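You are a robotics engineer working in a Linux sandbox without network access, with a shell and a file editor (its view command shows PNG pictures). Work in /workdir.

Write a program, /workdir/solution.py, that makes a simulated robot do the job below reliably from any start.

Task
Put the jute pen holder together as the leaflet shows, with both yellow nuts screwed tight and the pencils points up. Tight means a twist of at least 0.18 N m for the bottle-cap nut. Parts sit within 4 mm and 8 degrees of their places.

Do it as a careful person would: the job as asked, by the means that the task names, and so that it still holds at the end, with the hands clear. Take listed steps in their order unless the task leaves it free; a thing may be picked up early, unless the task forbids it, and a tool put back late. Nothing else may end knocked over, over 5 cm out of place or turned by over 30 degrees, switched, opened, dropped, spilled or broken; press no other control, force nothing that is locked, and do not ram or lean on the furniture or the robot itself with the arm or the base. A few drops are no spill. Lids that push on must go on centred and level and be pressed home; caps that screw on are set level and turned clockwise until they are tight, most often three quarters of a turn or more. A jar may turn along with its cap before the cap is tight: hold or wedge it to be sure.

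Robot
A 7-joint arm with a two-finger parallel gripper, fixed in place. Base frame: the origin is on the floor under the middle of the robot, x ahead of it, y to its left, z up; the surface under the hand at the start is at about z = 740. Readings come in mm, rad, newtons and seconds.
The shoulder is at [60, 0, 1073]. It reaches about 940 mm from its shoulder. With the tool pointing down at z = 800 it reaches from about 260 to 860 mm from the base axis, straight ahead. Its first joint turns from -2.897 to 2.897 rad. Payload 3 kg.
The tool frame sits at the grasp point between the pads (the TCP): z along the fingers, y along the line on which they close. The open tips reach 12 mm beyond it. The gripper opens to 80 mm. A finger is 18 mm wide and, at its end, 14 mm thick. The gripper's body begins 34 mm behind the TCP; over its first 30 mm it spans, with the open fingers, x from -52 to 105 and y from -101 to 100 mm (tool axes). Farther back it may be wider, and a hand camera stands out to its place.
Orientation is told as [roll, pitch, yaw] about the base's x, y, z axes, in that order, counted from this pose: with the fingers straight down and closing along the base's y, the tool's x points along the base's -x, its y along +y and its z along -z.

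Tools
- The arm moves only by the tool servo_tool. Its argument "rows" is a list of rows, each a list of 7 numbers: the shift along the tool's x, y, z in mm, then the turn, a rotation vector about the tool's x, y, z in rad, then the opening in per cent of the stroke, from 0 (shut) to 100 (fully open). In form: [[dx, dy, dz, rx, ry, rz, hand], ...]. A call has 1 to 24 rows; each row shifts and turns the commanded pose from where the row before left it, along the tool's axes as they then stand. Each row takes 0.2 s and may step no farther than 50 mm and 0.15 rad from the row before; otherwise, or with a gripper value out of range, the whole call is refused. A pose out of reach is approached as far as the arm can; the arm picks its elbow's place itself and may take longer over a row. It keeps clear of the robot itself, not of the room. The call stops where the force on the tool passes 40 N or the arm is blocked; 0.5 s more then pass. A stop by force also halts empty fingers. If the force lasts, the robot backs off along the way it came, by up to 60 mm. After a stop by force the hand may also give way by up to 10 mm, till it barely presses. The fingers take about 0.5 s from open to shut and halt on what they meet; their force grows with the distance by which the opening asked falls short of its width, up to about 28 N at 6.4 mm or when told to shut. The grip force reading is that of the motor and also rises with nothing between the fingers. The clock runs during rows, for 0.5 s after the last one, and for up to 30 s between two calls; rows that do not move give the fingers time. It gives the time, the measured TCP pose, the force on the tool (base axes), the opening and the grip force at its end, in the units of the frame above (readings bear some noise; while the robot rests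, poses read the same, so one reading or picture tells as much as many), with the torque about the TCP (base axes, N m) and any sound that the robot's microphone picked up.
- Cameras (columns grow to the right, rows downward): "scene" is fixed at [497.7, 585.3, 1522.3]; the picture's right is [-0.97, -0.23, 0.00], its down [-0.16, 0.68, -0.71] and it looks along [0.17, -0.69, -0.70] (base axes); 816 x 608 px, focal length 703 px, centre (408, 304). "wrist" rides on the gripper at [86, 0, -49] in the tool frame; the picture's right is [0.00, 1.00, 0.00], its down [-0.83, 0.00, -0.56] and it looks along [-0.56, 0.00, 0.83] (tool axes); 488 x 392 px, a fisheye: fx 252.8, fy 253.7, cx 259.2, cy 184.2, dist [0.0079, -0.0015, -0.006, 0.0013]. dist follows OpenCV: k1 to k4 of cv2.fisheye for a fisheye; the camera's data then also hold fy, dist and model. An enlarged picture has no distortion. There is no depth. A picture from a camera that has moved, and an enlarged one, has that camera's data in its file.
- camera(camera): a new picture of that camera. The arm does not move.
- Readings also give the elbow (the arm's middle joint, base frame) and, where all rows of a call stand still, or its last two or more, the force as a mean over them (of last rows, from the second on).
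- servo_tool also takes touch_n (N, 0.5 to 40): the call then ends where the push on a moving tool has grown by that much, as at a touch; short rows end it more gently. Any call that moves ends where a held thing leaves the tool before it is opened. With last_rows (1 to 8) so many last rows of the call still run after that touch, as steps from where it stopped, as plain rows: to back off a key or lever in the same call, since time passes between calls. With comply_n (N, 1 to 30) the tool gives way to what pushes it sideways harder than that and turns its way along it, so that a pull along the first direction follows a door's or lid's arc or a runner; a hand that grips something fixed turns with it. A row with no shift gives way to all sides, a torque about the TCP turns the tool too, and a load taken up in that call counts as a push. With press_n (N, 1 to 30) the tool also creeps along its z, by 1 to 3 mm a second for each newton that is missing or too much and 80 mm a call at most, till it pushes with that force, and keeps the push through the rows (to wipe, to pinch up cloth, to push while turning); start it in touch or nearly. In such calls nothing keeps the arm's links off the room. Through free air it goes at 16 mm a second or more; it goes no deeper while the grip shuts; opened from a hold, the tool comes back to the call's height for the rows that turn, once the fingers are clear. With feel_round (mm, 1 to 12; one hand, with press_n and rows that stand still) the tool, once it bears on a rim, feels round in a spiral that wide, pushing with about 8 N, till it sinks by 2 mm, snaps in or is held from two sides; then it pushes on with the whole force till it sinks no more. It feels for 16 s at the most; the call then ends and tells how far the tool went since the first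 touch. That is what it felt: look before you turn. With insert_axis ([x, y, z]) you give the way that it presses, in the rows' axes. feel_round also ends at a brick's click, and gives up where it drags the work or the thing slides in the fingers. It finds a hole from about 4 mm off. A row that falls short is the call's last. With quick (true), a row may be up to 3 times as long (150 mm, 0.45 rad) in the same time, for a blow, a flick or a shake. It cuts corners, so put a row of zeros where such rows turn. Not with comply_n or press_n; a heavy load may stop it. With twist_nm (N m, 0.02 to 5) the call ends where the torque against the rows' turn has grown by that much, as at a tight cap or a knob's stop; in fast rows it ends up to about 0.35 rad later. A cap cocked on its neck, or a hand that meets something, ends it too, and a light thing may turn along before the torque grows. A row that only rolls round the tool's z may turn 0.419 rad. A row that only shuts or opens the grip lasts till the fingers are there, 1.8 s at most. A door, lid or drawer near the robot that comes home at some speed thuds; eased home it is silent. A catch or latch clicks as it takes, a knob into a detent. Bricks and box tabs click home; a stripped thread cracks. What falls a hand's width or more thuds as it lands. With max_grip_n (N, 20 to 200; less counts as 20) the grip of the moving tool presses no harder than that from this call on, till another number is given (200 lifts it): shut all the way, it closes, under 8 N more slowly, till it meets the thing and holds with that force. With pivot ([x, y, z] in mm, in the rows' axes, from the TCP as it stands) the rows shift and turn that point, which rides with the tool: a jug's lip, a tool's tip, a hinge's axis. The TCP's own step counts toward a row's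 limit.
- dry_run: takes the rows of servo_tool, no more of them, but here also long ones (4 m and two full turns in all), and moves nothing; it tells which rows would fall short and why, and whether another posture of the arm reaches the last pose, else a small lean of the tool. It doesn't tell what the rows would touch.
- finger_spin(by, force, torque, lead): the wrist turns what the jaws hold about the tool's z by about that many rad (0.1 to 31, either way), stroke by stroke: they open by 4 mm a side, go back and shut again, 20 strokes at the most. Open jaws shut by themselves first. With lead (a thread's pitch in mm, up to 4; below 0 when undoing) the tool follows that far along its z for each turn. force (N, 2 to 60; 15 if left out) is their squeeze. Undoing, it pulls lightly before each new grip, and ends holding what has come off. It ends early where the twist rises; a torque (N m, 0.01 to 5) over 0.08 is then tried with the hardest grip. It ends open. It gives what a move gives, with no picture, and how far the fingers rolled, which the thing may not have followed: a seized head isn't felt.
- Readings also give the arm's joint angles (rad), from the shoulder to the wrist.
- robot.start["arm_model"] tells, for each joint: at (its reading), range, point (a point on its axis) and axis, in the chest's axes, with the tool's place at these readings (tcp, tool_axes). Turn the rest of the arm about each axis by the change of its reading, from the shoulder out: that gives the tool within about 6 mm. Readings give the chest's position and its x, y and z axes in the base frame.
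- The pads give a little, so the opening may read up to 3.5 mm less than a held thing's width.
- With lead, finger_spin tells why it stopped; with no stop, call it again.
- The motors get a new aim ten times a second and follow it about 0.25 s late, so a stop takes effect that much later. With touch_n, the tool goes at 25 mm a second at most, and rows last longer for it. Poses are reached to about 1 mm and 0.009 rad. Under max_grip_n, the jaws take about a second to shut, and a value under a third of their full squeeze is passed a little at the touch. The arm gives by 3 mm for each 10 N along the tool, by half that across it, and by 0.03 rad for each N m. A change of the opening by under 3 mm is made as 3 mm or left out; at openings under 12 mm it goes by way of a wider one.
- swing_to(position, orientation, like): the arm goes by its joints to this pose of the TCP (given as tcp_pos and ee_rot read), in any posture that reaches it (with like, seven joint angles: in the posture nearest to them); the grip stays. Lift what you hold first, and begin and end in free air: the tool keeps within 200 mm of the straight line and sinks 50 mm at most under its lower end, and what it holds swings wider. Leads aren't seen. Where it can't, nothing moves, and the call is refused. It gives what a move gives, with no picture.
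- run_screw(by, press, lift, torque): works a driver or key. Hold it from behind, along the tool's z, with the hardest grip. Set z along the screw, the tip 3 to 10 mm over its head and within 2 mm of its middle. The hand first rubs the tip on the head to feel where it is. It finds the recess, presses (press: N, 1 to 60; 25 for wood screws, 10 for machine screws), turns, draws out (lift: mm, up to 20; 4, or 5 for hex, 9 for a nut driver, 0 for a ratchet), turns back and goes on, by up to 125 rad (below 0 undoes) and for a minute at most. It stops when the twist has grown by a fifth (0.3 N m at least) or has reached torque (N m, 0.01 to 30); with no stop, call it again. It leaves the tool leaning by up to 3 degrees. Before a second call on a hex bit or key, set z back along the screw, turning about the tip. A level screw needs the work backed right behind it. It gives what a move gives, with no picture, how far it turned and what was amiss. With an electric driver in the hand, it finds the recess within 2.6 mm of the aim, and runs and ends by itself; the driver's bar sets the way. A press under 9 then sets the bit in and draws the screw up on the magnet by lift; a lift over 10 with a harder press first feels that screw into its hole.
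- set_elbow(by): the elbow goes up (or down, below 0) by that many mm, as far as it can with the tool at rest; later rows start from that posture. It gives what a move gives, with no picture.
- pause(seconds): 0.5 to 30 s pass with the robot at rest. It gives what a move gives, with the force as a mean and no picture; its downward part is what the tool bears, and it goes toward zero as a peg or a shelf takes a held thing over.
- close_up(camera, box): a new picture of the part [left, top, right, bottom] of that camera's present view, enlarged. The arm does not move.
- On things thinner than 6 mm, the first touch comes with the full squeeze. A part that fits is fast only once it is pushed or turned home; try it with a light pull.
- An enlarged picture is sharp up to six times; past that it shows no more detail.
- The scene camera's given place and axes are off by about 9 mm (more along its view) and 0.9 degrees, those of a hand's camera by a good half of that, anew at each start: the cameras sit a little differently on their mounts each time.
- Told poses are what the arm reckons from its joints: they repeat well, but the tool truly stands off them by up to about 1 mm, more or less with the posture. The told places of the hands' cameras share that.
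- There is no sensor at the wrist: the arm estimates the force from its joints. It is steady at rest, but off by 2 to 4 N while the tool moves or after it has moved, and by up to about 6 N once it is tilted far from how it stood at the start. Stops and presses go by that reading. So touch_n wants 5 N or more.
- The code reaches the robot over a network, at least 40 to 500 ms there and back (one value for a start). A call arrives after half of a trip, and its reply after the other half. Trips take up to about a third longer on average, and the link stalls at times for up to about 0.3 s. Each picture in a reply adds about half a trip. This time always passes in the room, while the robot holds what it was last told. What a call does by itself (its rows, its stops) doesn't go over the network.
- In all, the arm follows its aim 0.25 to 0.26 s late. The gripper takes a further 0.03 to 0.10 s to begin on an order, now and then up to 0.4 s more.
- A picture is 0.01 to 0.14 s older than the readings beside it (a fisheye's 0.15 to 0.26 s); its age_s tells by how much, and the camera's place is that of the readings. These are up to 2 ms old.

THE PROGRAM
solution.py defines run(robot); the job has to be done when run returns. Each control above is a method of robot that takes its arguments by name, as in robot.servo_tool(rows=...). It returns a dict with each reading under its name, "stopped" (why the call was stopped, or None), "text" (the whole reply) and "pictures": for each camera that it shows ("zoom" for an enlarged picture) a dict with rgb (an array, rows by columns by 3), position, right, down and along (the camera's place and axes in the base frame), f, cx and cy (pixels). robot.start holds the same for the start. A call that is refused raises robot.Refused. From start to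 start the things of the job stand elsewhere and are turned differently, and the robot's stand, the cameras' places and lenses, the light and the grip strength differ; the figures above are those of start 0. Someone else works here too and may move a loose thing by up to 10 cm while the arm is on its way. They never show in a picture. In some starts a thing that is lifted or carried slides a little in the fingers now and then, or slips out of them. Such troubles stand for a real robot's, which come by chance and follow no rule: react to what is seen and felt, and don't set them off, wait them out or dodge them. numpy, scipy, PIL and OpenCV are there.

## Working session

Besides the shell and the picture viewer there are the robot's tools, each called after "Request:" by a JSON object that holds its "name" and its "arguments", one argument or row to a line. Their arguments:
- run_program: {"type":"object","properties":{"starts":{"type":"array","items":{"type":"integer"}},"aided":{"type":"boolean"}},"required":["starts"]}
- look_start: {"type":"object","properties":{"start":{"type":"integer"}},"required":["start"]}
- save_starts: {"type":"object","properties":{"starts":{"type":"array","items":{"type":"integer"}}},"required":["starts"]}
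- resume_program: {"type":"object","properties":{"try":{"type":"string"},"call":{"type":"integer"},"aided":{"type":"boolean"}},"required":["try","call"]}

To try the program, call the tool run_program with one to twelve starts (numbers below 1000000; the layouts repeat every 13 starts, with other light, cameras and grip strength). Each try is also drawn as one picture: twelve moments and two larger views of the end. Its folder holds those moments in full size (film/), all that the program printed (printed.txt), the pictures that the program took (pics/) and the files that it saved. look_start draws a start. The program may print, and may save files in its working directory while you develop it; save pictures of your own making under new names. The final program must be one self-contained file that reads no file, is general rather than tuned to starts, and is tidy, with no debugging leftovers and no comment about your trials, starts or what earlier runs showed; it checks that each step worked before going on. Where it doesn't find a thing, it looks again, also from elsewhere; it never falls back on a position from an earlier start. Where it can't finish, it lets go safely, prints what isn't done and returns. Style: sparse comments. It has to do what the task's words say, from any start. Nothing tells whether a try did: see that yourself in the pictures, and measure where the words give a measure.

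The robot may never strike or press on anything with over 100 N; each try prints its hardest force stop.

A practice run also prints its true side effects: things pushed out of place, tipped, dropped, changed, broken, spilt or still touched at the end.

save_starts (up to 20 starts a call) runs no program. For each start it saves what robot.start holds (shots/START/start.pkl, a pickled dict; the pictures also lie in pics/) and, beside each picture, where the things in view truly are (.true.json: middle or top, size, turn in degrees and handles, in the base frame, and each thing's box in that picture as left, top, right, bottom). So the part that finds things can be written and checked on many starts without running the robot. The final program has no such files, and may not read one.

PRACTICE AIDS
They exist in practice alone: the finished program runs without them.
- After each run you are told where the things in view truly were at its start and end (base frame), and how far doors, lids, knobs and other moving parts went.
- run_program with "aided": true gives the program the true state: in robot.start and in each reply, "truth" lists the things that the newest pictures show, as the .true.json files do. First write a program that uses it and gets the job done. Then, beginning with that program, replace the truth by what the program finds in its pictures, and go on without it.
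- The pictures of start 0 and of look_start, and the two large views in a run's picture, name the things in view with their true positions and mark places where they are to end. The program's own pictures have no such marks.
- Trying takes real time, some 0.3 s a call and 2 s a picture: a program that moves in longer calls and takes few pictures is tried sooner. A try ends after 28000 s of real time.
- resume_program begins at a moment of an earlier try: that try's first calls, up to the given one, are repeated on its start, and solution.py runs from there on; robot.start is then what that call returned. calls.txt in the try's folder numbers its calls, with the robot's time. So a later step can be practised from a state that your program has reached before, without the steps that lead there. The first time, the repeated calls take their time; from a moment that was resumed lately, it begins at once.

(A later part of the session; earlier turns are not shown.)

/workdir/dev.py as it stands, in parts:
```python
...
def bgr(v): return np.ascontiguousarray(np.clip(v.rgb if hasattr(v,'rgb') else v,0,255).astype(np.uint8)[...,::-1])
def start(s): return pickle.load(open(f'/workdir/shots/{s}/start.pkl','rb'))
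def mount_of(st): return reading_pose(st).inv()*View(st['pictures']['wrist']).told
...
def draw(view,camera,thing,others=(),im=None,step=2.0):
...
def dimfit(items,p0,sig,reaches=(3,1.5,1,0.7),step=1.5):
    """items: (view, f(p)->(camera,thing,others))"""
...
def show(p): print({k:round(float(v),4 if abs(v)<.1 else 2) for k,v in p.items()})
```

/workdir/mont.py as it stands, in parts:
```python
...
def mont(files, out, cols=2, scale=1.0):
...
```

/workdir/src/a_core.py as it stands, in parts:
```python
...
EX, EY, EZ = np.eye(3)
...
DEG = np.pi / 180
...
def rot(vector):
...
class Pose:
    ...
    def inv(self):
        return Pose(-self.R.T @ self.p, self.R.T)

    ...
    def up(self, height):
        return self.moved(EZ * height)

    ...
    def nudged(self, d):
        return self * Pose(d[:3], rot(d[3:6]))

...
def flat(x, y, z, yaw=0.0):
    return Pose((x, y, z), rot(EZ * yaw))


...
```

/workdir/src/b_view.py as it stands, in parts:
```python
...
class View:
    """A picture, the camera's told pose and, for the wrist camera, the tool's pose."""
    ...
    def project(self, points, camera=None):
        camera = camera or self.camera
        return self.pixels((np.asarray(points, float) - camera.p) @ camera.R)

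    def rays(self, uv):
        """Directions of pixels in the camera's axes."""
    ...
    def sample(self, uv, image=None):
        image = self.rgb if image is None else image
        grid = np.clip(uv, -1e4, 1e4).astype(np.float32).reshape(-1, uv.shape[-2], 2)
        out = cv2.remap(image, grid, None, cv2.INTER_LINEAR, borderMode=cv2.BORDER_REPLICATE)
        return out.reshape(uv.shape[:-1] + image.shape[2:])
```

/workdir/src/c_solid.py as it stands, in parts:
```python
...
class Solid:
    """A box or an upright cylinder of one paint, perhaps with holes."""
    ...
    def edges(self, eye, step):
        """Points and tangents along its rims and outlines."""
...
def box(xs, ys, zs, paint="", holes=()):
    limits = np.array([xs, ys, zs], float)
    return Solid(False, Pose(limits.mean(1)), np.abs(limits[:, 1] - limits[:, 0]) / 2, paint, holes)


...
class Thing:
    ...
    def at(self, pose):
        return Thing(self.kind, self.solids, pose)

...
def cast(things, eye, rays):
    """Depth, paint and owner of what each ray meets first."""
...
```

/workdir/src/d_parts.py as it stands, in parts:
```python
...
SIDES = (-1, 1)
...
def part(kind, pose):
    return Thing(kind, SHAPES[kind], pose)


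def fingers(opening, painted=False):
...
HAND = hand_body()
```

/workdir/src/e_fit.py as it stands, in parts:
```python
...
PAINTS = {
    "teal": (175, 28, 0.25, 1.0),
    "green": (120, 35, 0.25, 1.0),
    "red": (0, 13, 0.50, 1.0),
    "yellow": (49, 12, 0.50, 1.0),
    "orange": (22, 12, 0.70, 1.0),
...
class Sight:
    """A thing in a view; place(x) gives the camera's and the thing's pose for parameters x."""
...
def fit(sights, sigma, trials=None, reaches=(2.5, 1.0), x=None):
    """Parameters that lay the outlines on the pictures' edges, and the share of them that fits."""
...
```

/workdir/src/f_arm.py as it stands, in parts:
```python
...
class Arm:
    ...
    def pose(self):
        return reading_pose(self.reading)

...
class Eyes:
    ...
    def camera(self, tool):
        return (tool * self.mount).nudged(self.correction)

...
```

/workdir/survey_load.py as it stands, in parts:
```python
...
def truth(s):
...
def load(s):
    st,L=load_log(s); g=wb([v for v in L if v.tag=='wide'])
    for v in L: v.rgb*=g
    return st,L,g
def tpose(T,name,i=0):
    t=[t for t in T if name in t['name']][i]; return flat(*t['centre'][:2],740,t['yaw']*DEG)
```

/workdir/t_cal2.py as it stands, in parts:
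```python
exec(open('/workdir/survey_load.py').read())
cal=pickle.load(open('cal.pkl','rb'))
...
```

```bash
cd /workdir && cat >> survey_load.py <<'EOF'
NAMES={'marble':'base','tall':'tall can','short':'short can','cotton':'reel','yoke':'yoke','nut':'nut','red bangle':'red bangle','green bangle':'green bangle','orange div':'orange divider','blue div':'blue divider','red col':'red pencil','yellow col':'yellow pencil','blue col':'blue pencil'}
def true_parts(s):
    T=truth(s); out=[]; ty=tpose(T,'yoke')
    for t in T:
        k=[v for n,v in NAMES.items() if n in t['name']][0]
        P=flat(*t['centre'][:2],740,t['yaw']*DEG)
        if k=='yoke': P=P.up(16)
        if 'divider' in k: P=P.up(4)
        if 'pencil' in k: P=flat(*t['centre'][:2],758,ty.yaw)*Pose((-67.5,0,0),rot(EY*90*DEG))
        out.append(part(k,P))
    return out
CAL=pickle.load(open('/workdir/cal.pkl','rb'))
def loadc(s):
    st,L,g=load(s)
    for v in L: v.camera=v.told.nudged(CAL[s][:6])
    return st,L
EOF
cat > t_col.py <<'EOF'
exec(open('/workdir/survey_load.py').read())
from collections import defaultdict
S=defaultdict(list)
for s in range(13,26):
    st,L=loadc(s); P=true_parts(s)
    for v in L:
        if v.tag=='finger': continue
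        k=2 if v.tag=='wide' else 4
        h,w=v.rgb.shape[:2]; g=np.mgrid[:h:k,:w:k]; uv=g[::-1].reshape(2,-1).T
        r=v.rays(uv); rays=r@v.camera.R.T
        d,p,o=cast(P+[Thing('h',HAND+fingers(80),v.tool)],v.camera.p,rays)
        hsv=cv2.cvtColor(v.rgb,cv2.COLOR_RGB2HSV)[::k,::k].reshape(-1,3)
        ok=r[:,2]>.55
        hit=v.camera.p+rays*((740-v.camera.p[2])/rays[:,2])[:,None]
        loc=P[[q.kind for q in P].index('base')].pose.inv()(hit)
        wood=np.isinf(d)&ok&(np.abs(loc[:,0])<250)&(loc[:,1]<0)&(loc[:,1]>-200)
        ref=np.median(hsv[wood,2]) if wood.sum()>100 else 130
        hsv[:,2]/=ref
        S['wood'].append(hsv[wood][::20])
        for i in range(len(P)):
            for paint in set(p[o==i])-{''}:
                m=((o==i)&(p==paint)&ok).reshape(g.shape[1:])
                m=ndimage.binary_erosion(m) if (v.tag!='wide' or paint in('teal','marble','block','twine','copper')) else m
                if v.tag=='wide' and paint not in('teal','marble','block','twine','copper'): continue
                S[P[i].kind.split()[-1]+' '+paint].append(hsv[m.ravel()])
for k in sorted(S):
    a=np.vstack(S[k]); 
    if len(a)<20: continue
    a[:,0]=(a[:,0]+60)%360-60
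    q=np.percentile(a,[3,15,50,85,97],axis=0)
    print(f'{k:16s}',len(a),'H',np.round(q[:,0]),'S',np.round(q[:,1],2),'V',np.round(q[:,2],2))
EOF
python3 t_col.py
```

```text
bangle green     1722 H [ 54.  77. 101. 126. 133.] S [0.37 0.45 0.5  0.54 0.57] V [0.3  0.36 0.5  0.86 1.07]
bangle red       1278 H [ 2.  5.  9. 12. 22.] S [0.41 0.67 0.8  0.85 0.9 ] V [0.43 0.5  0.61 1.02 1.3 ]
base block       157685 H [18. 20. 22. 24. 30.] S [0.27 0.36 0.46 0.53 0.6 ] V [0.33 0.52 0.8  0.97 1.07]
base brass       48175 H [42. 44. 45. 47. 60.] S [0.26 0.47 0.57 0.63 0.68] V [0.48 0.64 0.88 1.16 1.52]
base hole        4022 H [ 5. 13. 20. 23. 26.] S [0.49 0.64 0.78 0.91 1.  ] V [0.04 0.07 0.15 0.29 0.48]
base marble      693669 H [ 47.  57.  68.  79. 107.] S [0.05 0.07 0.1  0.14 0.18] V [0.5  0.73 1.01 1.27 1.48]
base steel       7755 H [ 34.  51.  66. 159. 208.] S [0.02 0.05 0.11 0.15 0.27] V [0.55 0.72 0.95 1.34 1.91]
can copper       5269 H [ 7. 13. 21. 26. 28.] S [0.82 0.89 0.96 1.   1.  ] V [0.41 0.53 0.72 0.93 1.16]
can twine        18327 H [28. 29. 31. 33. 34.] S [0.32 0.36 0.41 0.46 0.51] V [0.69 0.84 1.05 1.28 1.44]
divider blue     1800 H [ 20.  35. 223. 225. 240.] S [0.19 0.44 0.55 0.59 0.61] V [0.42 0.58 0.83 1.35 2.14]
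divider orange   3743 H [21. 22. 24. 32. 36.] S [0.46 0.52 0.82 0.85 0.87] V [0.87 1.08 1.3  2.17 2.39]
nut yellow       1435 H [40. 42. 47. 60. 64.] S [0.43 0.52 0.8  0.89 0.95] V [0.73 0.87 1.34 1.54 1.71]
pencil blue      619 H [217. 220. 221. 224. 232.] S [0.25 0.41 0.55 0.62 0.65] V [0.47 0.95 1.16 1.41 1.57]
pencil red       232 H [-2.  0.  2.  5. 14.] S [0.27 0.45 0.6  0.72 0.83] V [0.58 1.06 1.36 1.62 1.74]
pencil yellow    134 H [ 40.  52.  64. 101. 127.] S [0.08 0.15 0.4  0.57 0.69] V [1.23 1.46 1.65 1.8  1.83]
reel beech       768 H [34. 36. 37. 42. 68.] S [0.24 0.35 0.45 0.52 0.56] V [0.96 1.14 1.36 1.47 1.51]
reel thread      1560 H [35. 37. 40. 43. 46.] S [0.16 0.18 0.22 0.28 0.3 ] V [0.53 0.64 0.87 1.12 1.26]
wood             36346 H [28. 30. 31. 33. 36.] S [0.3  0.35 0.39 0.43 0.47] V [0.7  0.86 1.   1.1  1.24]
yoke teal        45513 H [171. 174. 176. 178. 180.] S [0.44 0.5  0.55 0.59 0.62] V [0.52 0.66 0.83 1.08 1.43]
```

```bash
cd /workdir && python3 - <<'EOF'
exec(open('/workdir/survey_load.py').read())
# top-down mosaics (median of calibrated wide views) at table level, in the table frame
ims=[]
for s in (13,17,20,18):
    st,L=loadc(s); Y=[p for p in true_parts(s) if p.kind=='yoke'][0].pose
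    us,vs=np.meshgrid(np.arange(-560,700,1.4),np.arange(380,-620,-1.4))
    P=Y(np.stack([us,vs,0*us-16],-1))
    lay=[]
    for v in L:
        if v.tag!='wide': continue
        h,w=v.rgb.shape[:2]; uv=np.mgrid[:h,:w][::-1].reshape(2,-1).T; r=v.rays(uv)
        d,_,_=cast([Thing('h',HAND+fingers(80),v.tool)],v.camera.p,r@v.camera.R.T)
        mask=ndimage.binary_erosion((np.isinf(d)&(r[:,2]>np.cos(60*DEG))).reshape(h,w),iterations=4).astype(np.float32)
        q=v.project(P); c=v.sample(q); c[v.sample(q,mask)<.99]=np.nan; lay.append(c)
    im=bgr(np.nan_to_num(np.nanmean(lay,0)))
    for u in range(-500,700,100): cv2.line(im,(int((u+560)/1.4),0),(int((u+560)/1.4),12),(0,255,255),1)
    cv2.drawMarker(im,(400,271),(0,0,255))
    ims.append(im)
mont(ims,'v/a.png',2,1)
EOF
```

```text
<stdin>:15: RuntimeWarning: Mean of empty slice
```

View /workdir/v/a.png

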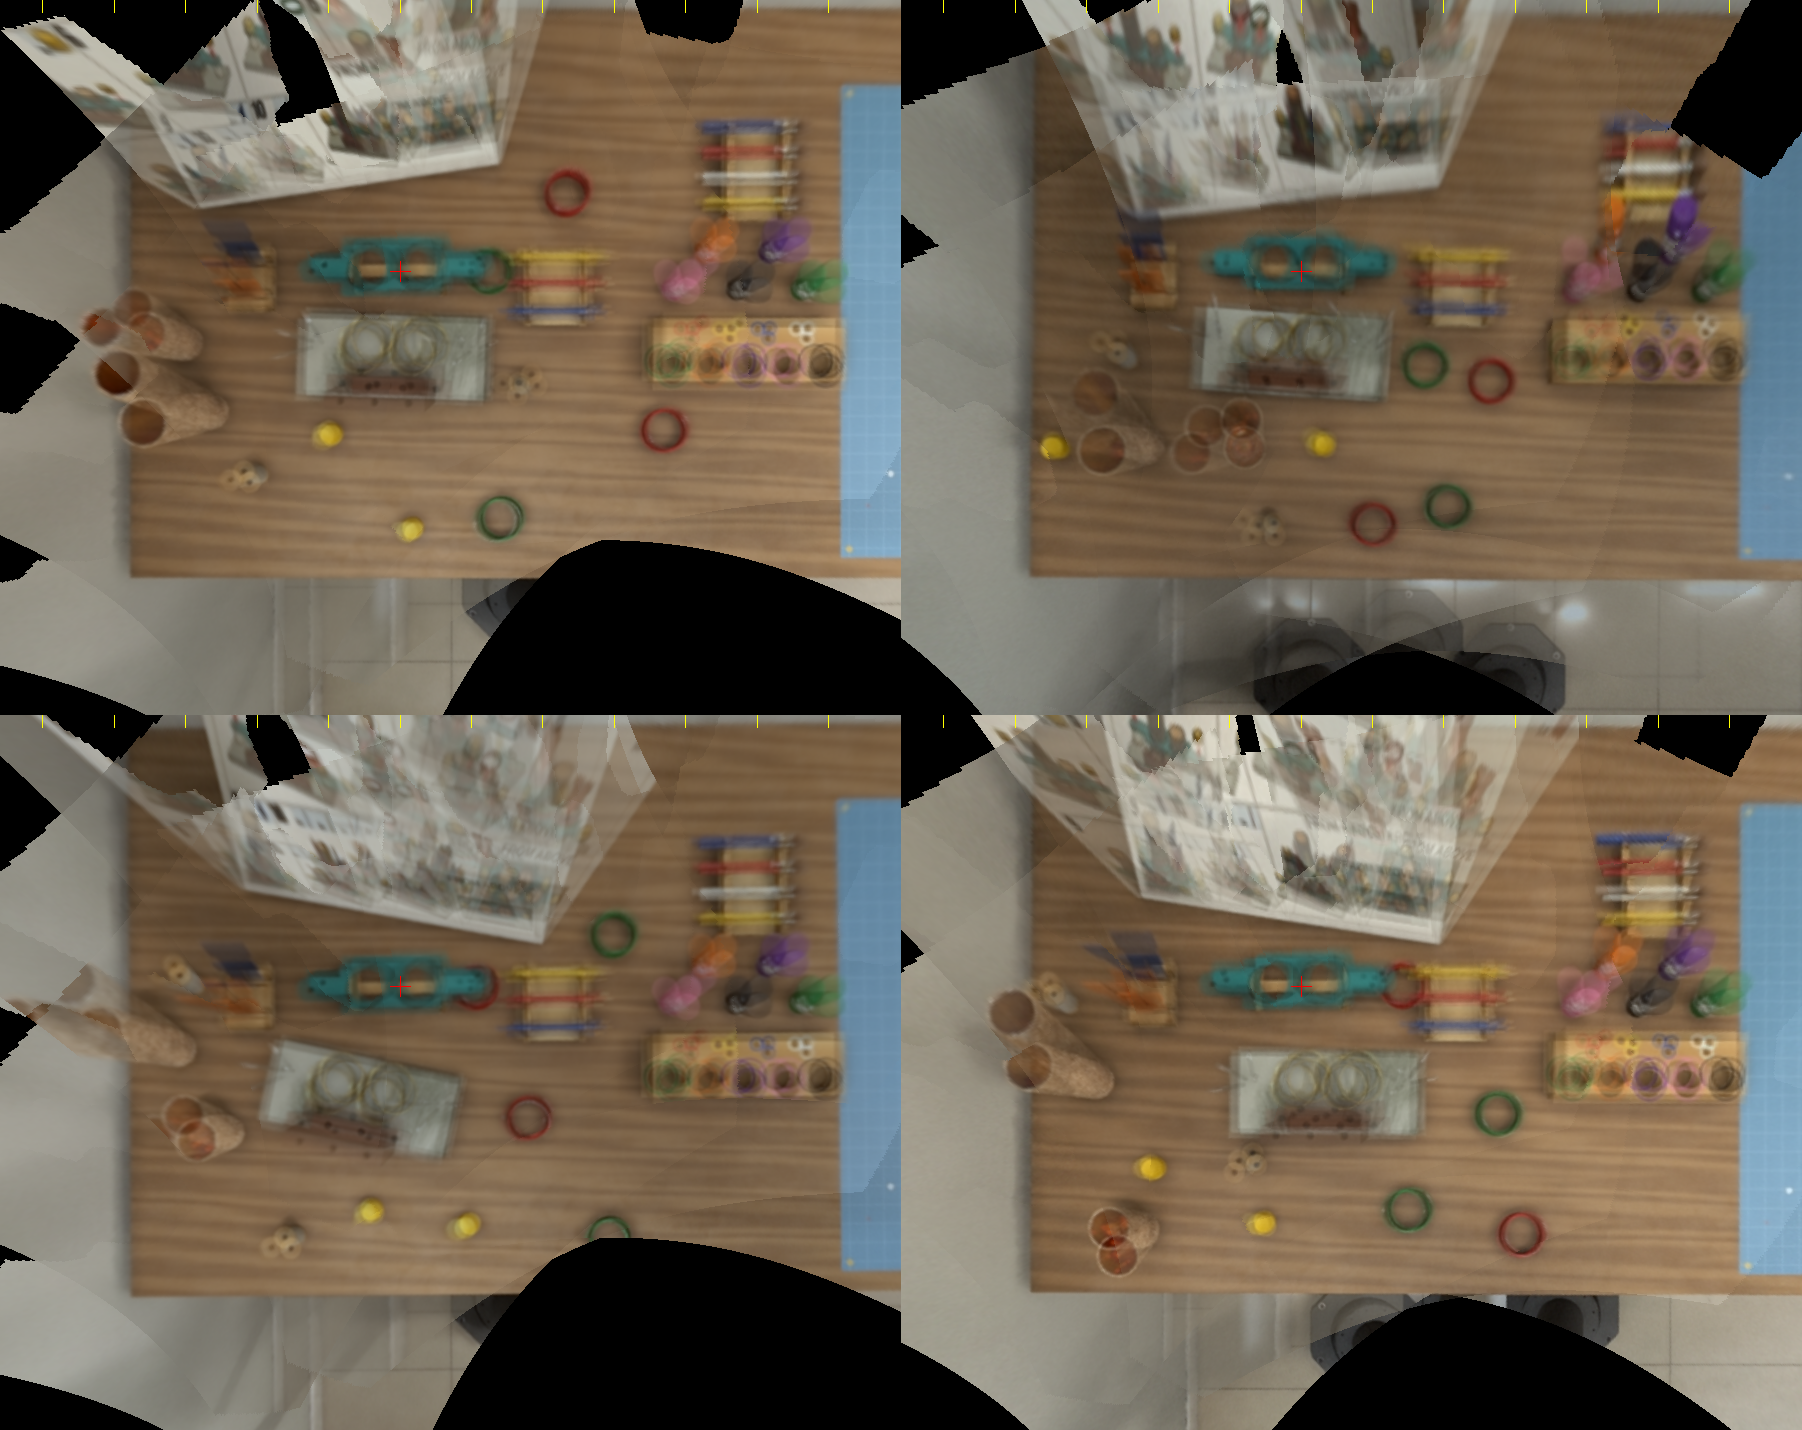

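```bash
cd /workdir && cat >> survey_load.py <<'EOF'
def vmask(v):
    h,w=v.rgb.shape[:2]; uv=np.mgrid[:h,:w][::-1].reshape(2,-1).T; r=v.rays(uv)
    d,_,_=cast([Thing('h',HAND+fingers(v.width),v.tool)],v.camera.p,r@v.camera.R.T)
    return ndimage.binary_erosion((np.isinf(d)&(r[:,2]>np.cos(60*DEG))).reshape(h,w),iterations=4).astype(np.float32)
def mosaic(views,P):
    lay=[]
    for v in views:
        if not hasattr(v,'mk'): v.mk=vmask(v)
        q=v.project(P); c=v.sample(q); c[(v.sample(q,v.mk)<.99)|((P-v.camera.p)@v.camera.R[:,2]<0)]=np.nan; lay.append(c)
    import warnings; warnings.simplefilter('ignore')
    return bgr(np.nan_to_num(np.nanmean(lay,0)))
EOF
python3 - <<'EOF'
exec(open('/workdir/survey_load.py').read())
ims=[]
for s in (13,17):
    st,L=loadc(s); Y=[p for p in true_parts(s) if p.kind=='yoke'][0].pose
    W=[v for v in L if v.tag=='wide']
    us,vs=np.meshgrid(np.arange(-600,0,1.),np.arange(-400,-1000,-1.))
    im=mosaic(W,Y(np.stack([us,vs,0*us-756],-1)))
    for u in range(-600,0,50): cv2.line(im,(u+600,0),(u+600,15 if u%100 else 30),(0,255,255),1)
    cv2.line(im,(600-378,0),(600-378,100),(0,0,255),1)
    ims.append(im)
st,L=loadc(13); Y=[p for p in true_parts(13) if p.kind=='yoke'][0].pose;W=[v for v in L if v.tag=='wide']
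for z in (20,30,40,50):
    us,vs=np.meshgrid(np.arange(320,680,.6),np.arange(180,-180,-.6))
    im=mosaic(W,Y(np.stack([us,vs,0*us-16+z],-1))); cv2.putText(im,str(z),(5,25),0,1,(0,255,255),2); ims.append(im)
mont(ims,'v/a.png',3,1)
EOF
```

```text
(no output)
```

View /workdir/v/a.png

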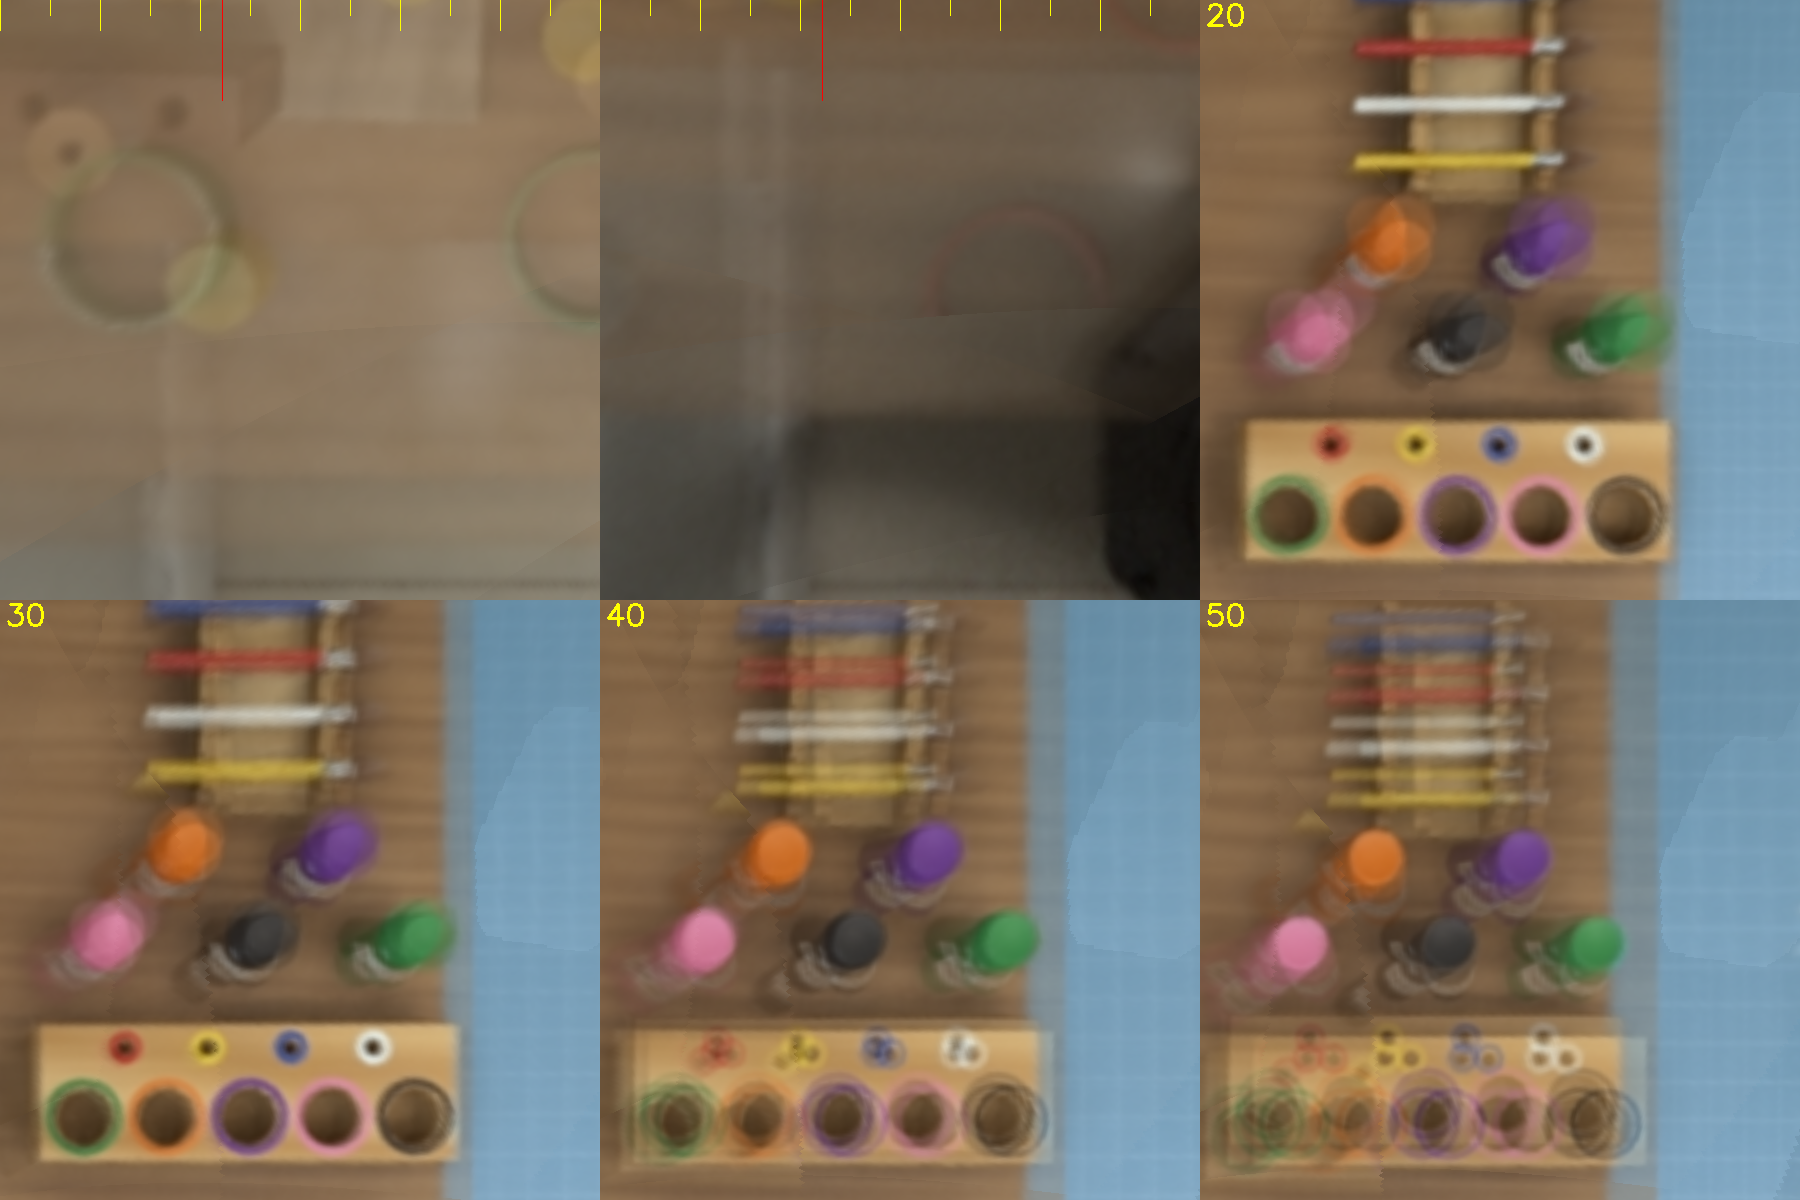

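```bash
cd /workdir && python3 - <<'EOF'
exec(open('/workdir/survey_load.py').read())
PAINTS['paper']=(50,180,0,0.2)
ims=[]
for s,(u,v0,yaw) in {13:(-75,122,8),17:(-20,97,6),20:(-10,100,-10.5),18:(-13,93,-9)}.items():
    st,L=loadc(s); Y=[p for p in true_parts(s) if p.kind=='yoke'][0].pose
    W=[v for v in L if v.tag=='wide']
    def mk(v):
        def f(p):
            P=Y*flat(p['u'],p['v'],-16,p['yaw']*DEG)
            sol=[Solid(False,Pose(R=rot(EX*-p['lean']*DEG))*Pose((0,.5,p['L']/2)),(p['W']/2,.5,p['L']/2),'paper')]
            return v.camera,Thing('l',sol,P),[Thing('h',HAND+fingers(80),v.tool)]+true_parts(s)
        return f
    p=dimfit([(v,mk(v)) for v in W],dict(u=u,v=v0,yaw=yaw,lean=22,W=420,L=297),{'*':10,'L':0},reaches=(14,8,5,3,2),step=5); show(p)
    for v in W[2:4]:
        c,t,o=mk(v)(p); ims.append(draw(v,c,t,o,step=5))
mont(ims,'v/a.png',4,1)
log=pickle.load(open('runs/005_start0/log.pkl','rb'))
print([ (i,l[0]) for i,l in enumerate(log)])
EOF
```

```text
n 507 med err 0.7535245780705626 inl 0.398422090729783
{'u': -70.05, 'v': 119.62, 'yaw': 8.46, 'lean': 27.93, 'W': 422.75, 'L': 297.0}
n 491 med err 1.126403118299081 inl 0.3645621181262729
{'u': -19.3, 'v': 98.29, 'yaw': 6.22, 'lean': 28.17, 'W': 423.98, 'L': 297.0}
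n 649 med err 0.5943458286808229 inl 0.3405238828967643
{'u': -9.04, 'v': 98.95, 'yaw': -10.43, 'lean': 29.1, 'W': 422.45, 'L': 297.0}
n 588 med err 0.5997724165564416 inl 0.4489795918367347
{'u': -14.35, 'v': 92.31, 'yaw': -8.92, 'lean': 28.73, 'W': 421.6, 'L': 297.0}
[(0, 'base'), (1, 'base'), (2, 'base'), (3, 'base'), (4, 'base'), (5, 'base'), (6, 'base'), (7, 'base'), (8, 'base'), (9, 'base'), (10, 'base'), (11, 'base'), (12, 'base'), (13, 'base'), (14, 'base'), (15, 'base'), (16, 'base'), (17, 'base'), (18, 'base'), (19, 'base'), (20, 'base'), (21, 'base'), (22, 'base'), (23, 'base'), (24, 'base'), (25, 'base'), (26, 'base'), (27, 'finger'), (28, 'finger'), (29, 'finger'), (30, 'finger'), (31, 'finger'), (32, 'yoke'), (33, 'yoke'), (34, 'yoke'), (35, 'yoke'), (36, 'pencils'), (37, 'pencils'), (38, 'pencils'), (39, 'pencils'), (40, 'bangle'), (41, 'bangle'), (42, 'bangle'), (43, 'nut'), (44, 'nut'), (45, 'nut'), (46, 'reel'), (47, 'reel'), (48, 'reel'), (49, 'dividers'), (50, 'dividers'), (51, 'dividers'), (52, 'short'), (53, 'short'), (54, 'tall'), (55, 'tall'), (56, 'tall')]
```

View /workdir/v/a.png

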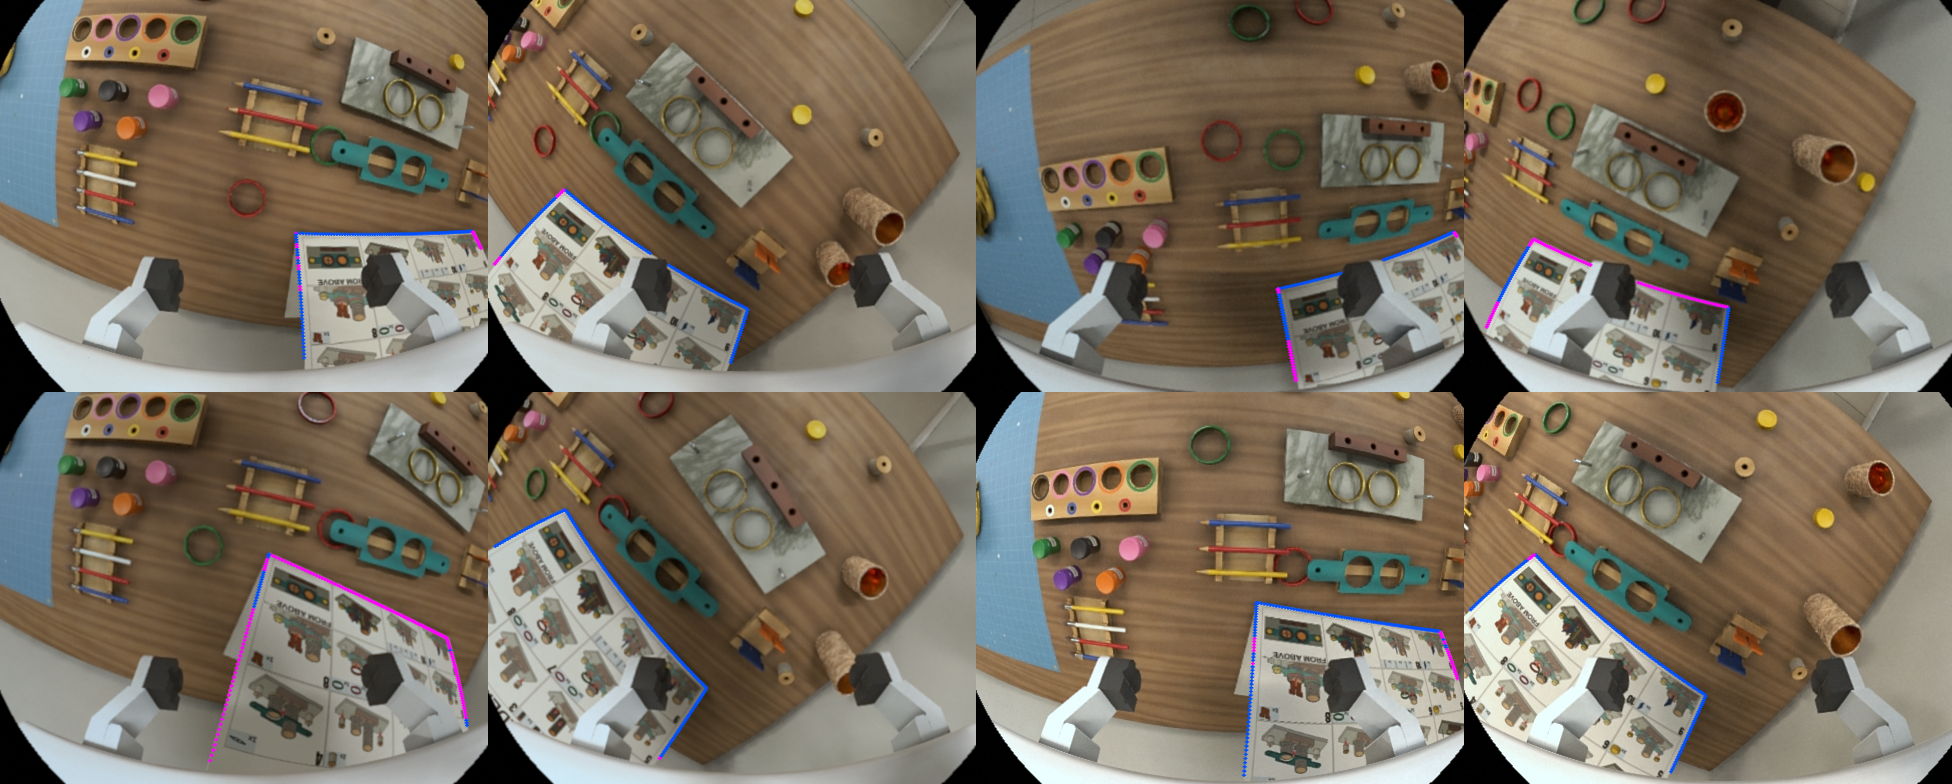

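```bash
cd /workdir && cat >> survey_load.py <<'EOF'
def load5():
    log=pickle.load(open('/workdir/runs/005_start0/log.pkl','rb')); st=start(0); m=mount_of(st); out=[]
    for tag,pic,rd,_ in log:
        v=View(pic,m,rd['grip_width']); v.tag=tag; v.camera=v.told.nudged([-2.19,-3.76,-1.62,-0.0003,-0.0044,-0.0123]); out.append(v)
    return out
def wire(im,v,thing,col=(0,255,255)):
    for so in thing.solids:
        p,_=so.edges(thing.pose.inv()(v.camera.p),1.0)
        for q in v.project(thing.pose(p)):
            if abs(q).max()<2000: cv2.circle(im,(int(q[0]*16),int(q[1]*16)),10,col,-1,cv2.LINE_AA,4)
    return im
EOF
python3 - <<'EOF'
exec(open('/workdir/survey_load.py').read())
V=load5()
mont([bgr(V[i]) for i in (32,33,34,35,36,37,38,39,49,50,51,44)],'v/a.png',4,1)
EOF
```

```text
(no output)
```

View /workdir/v/a.png

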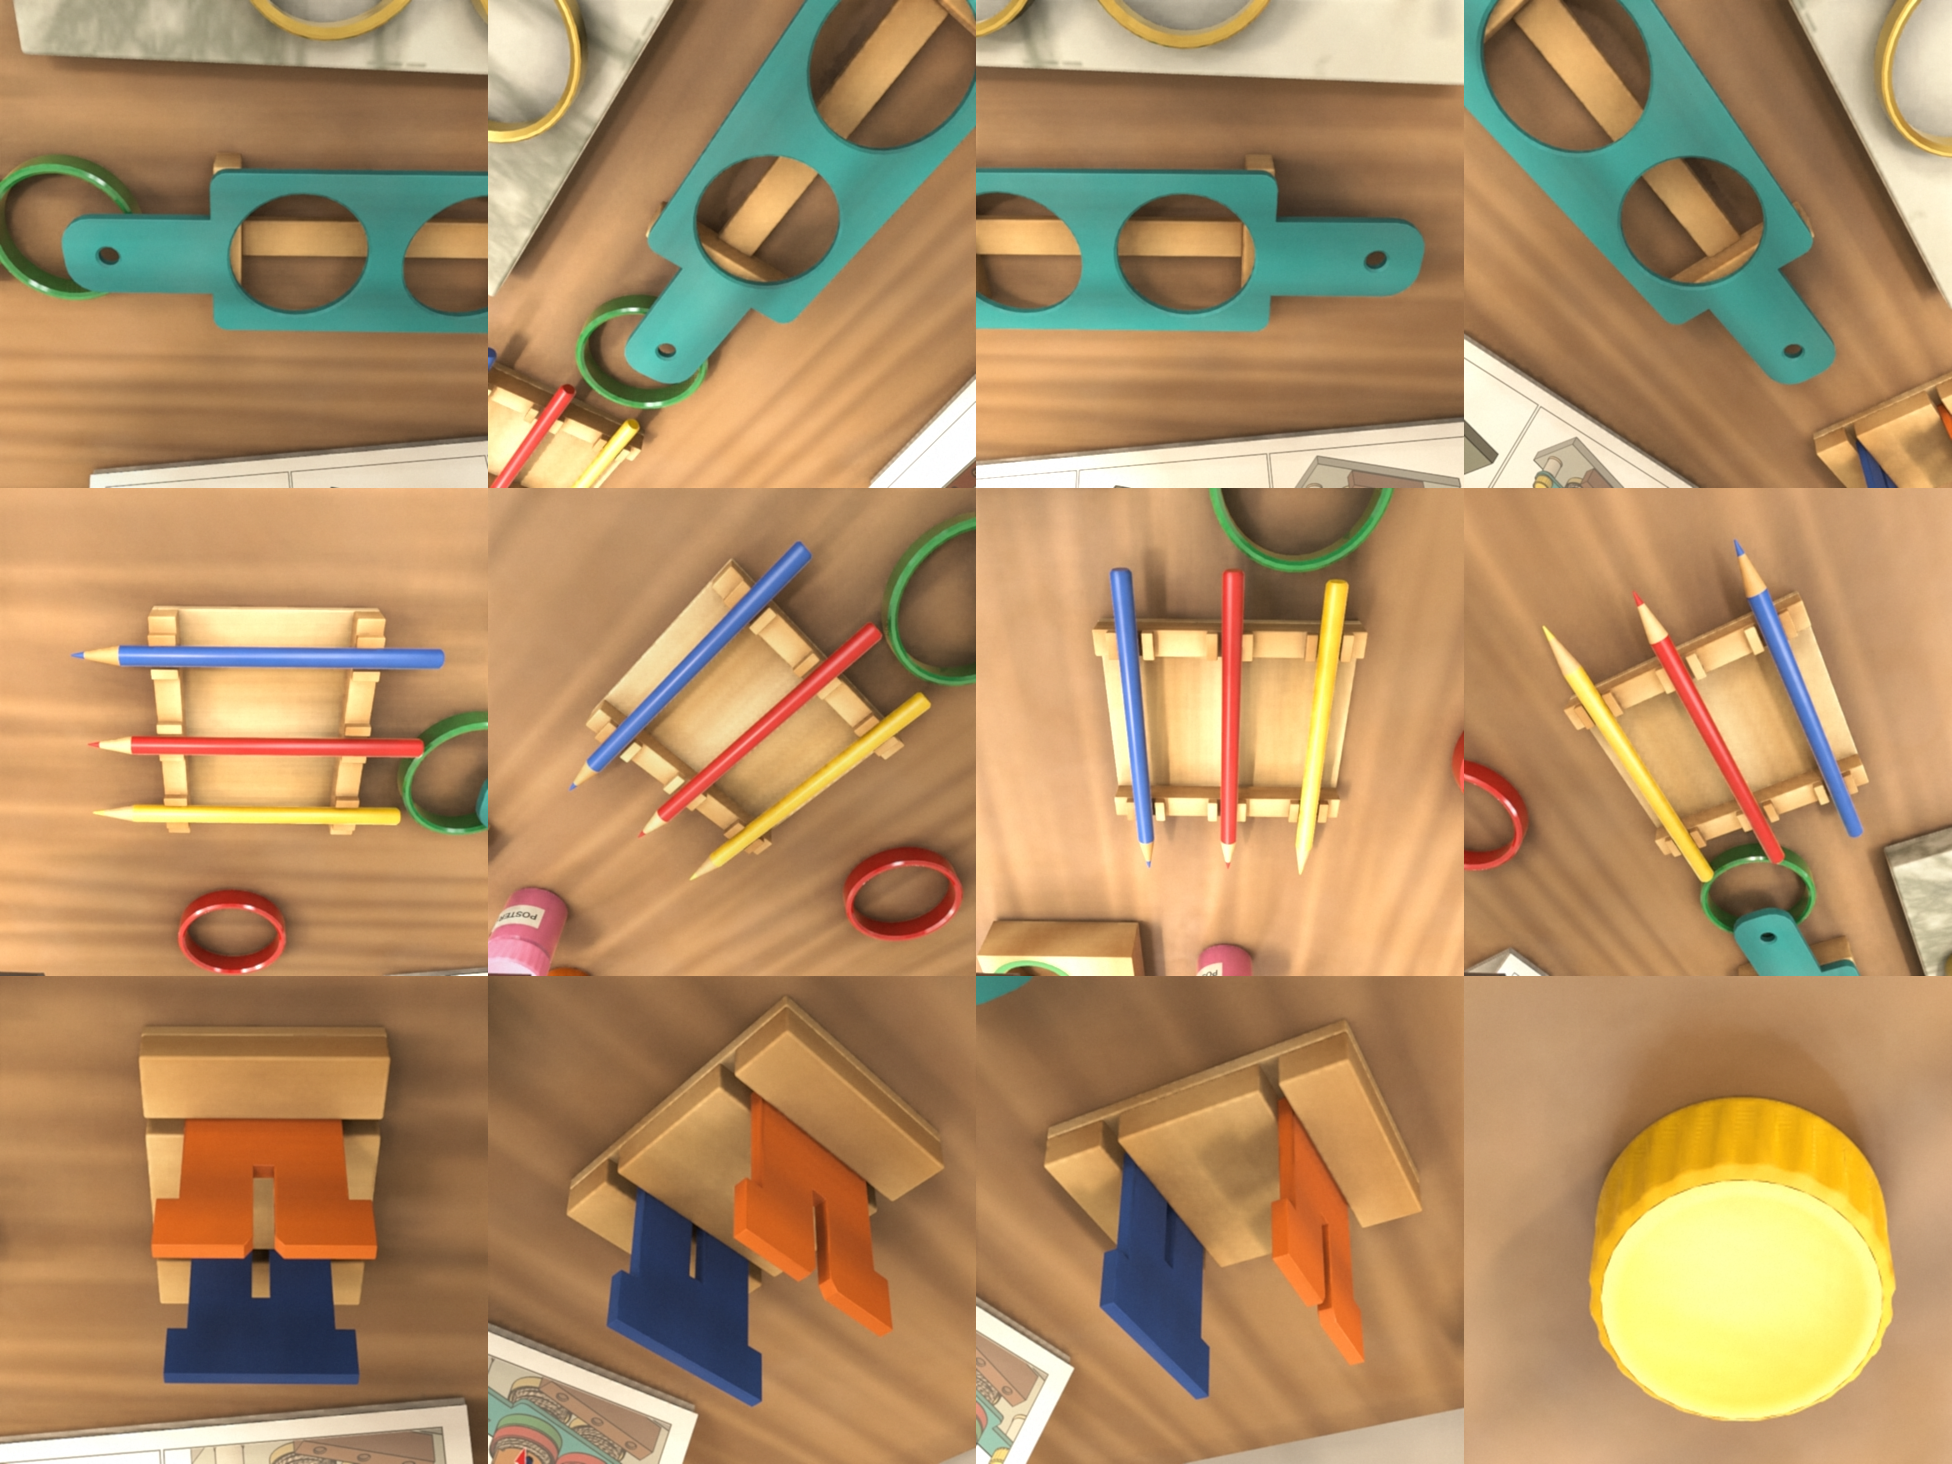

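```bash
cd /workdir && python3 - <<'EOF'
exec(open('/workdir/survey_load.py').read())
V=load5(); P={p.kind:p for p in true_parts(0)}
PAINTS.update(orange=(24,12,.6,1),red=(3,12,.45,1))
def refit(th,views,sig):
    x,sh=fit([Sight(v,th,lambda x,v=v:(v.camera,th.pose.nudged(x))) for v in views],sig,None,(3,1.5,.8)); print(th.kind,x,sh); return th.at(th.pose.nudged(x))
Y=refit(P['yoke'],V[32:36],[3,3,2,.01,.01,.05]).pose
O=refit(P['orange divider'],V[49:52],[3,3,2,.05,.01,.05]).pose; Bd=refit(P['blue divider'],V[49:52],[3,3,2,.05,.01,.05]).pose
R=refit(P['red pencil'],V[36:40],[3,3,3,.05,.05,.001]).pose
for k in ('blue pencil','yellow pencil'): print((Y.inv()*refit(P[k],V[36:40],[3,3,3,.05,.05,.001]).pose).p)
print('in yoke frame',(Y.inv()*O).p,(Y.inv()*Bd).p,(Y.inv()*R).p, Y.p)
cr=Thing('c',[box((s*55,s*65),(-34,34),(-16,0)) for s in SIDES]+[box((-55,55),(-7,7),(-16,-10))],Y)
dr=Thing('d',[box((-32,32),(-42,42),(0,17))],flat(*((O.p+Bd.p)/2)[:2],740,Y.yaw))
c=R((0,0,67.5))
pr=Thing('p',[box((-43,43),(-52,48),(0,4))]+[box((s*33,s*43),(-52,48),(4,14.5)) for s in SIDES]+[box((s*33,s*43),(k*4,k*7),(14.5,20)) for s in SIDES for k in SIDES],flat(*c[:2],740,Y.yaw))
mont([wire(bgr(V[i]),V[i],t,(255,0,0)) for i,t in ((32,cr),(33,cr),(35,cr),(36,pr),(37,pr),(38,pr),(49,dr),(50,dr),(51,dr))],'v/a.png',3,1.2)
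EOF
```

```text
yoke [-0.208 -0.018 -0.018  0.009  0.002  0.   ] 0.8333333333333334
orange divider [-0.7    0.068  0.216 -0.002  0.001 -0.001] 0.7396449704142012
blue divider [-0.052  0.176  0.175 -0.002 -0.001 -0.004] 0.7142857142857143
red pencil [-0.059  0.003 -0.008 -0.001  0.004 -0.   ] 0.9544592030360531
blue pencil [ 0.19  -0.074 -0.    -0.001  0.002 -0.   ] 0.9809523809523809
[152.265 -61.881   2.734]
yellow pencil [ 0.517 -0.063 -0.31   0.001 -0.005 -0.   ] 0.8647619047619047
[155.359  10.908   1.786]
in yoke frame [-204.801  -37.44   -11.944] [-204.794    6.525  -12.365] [152.209 -24.321   2.659] [ 764.131 -165.838  755.982]
```

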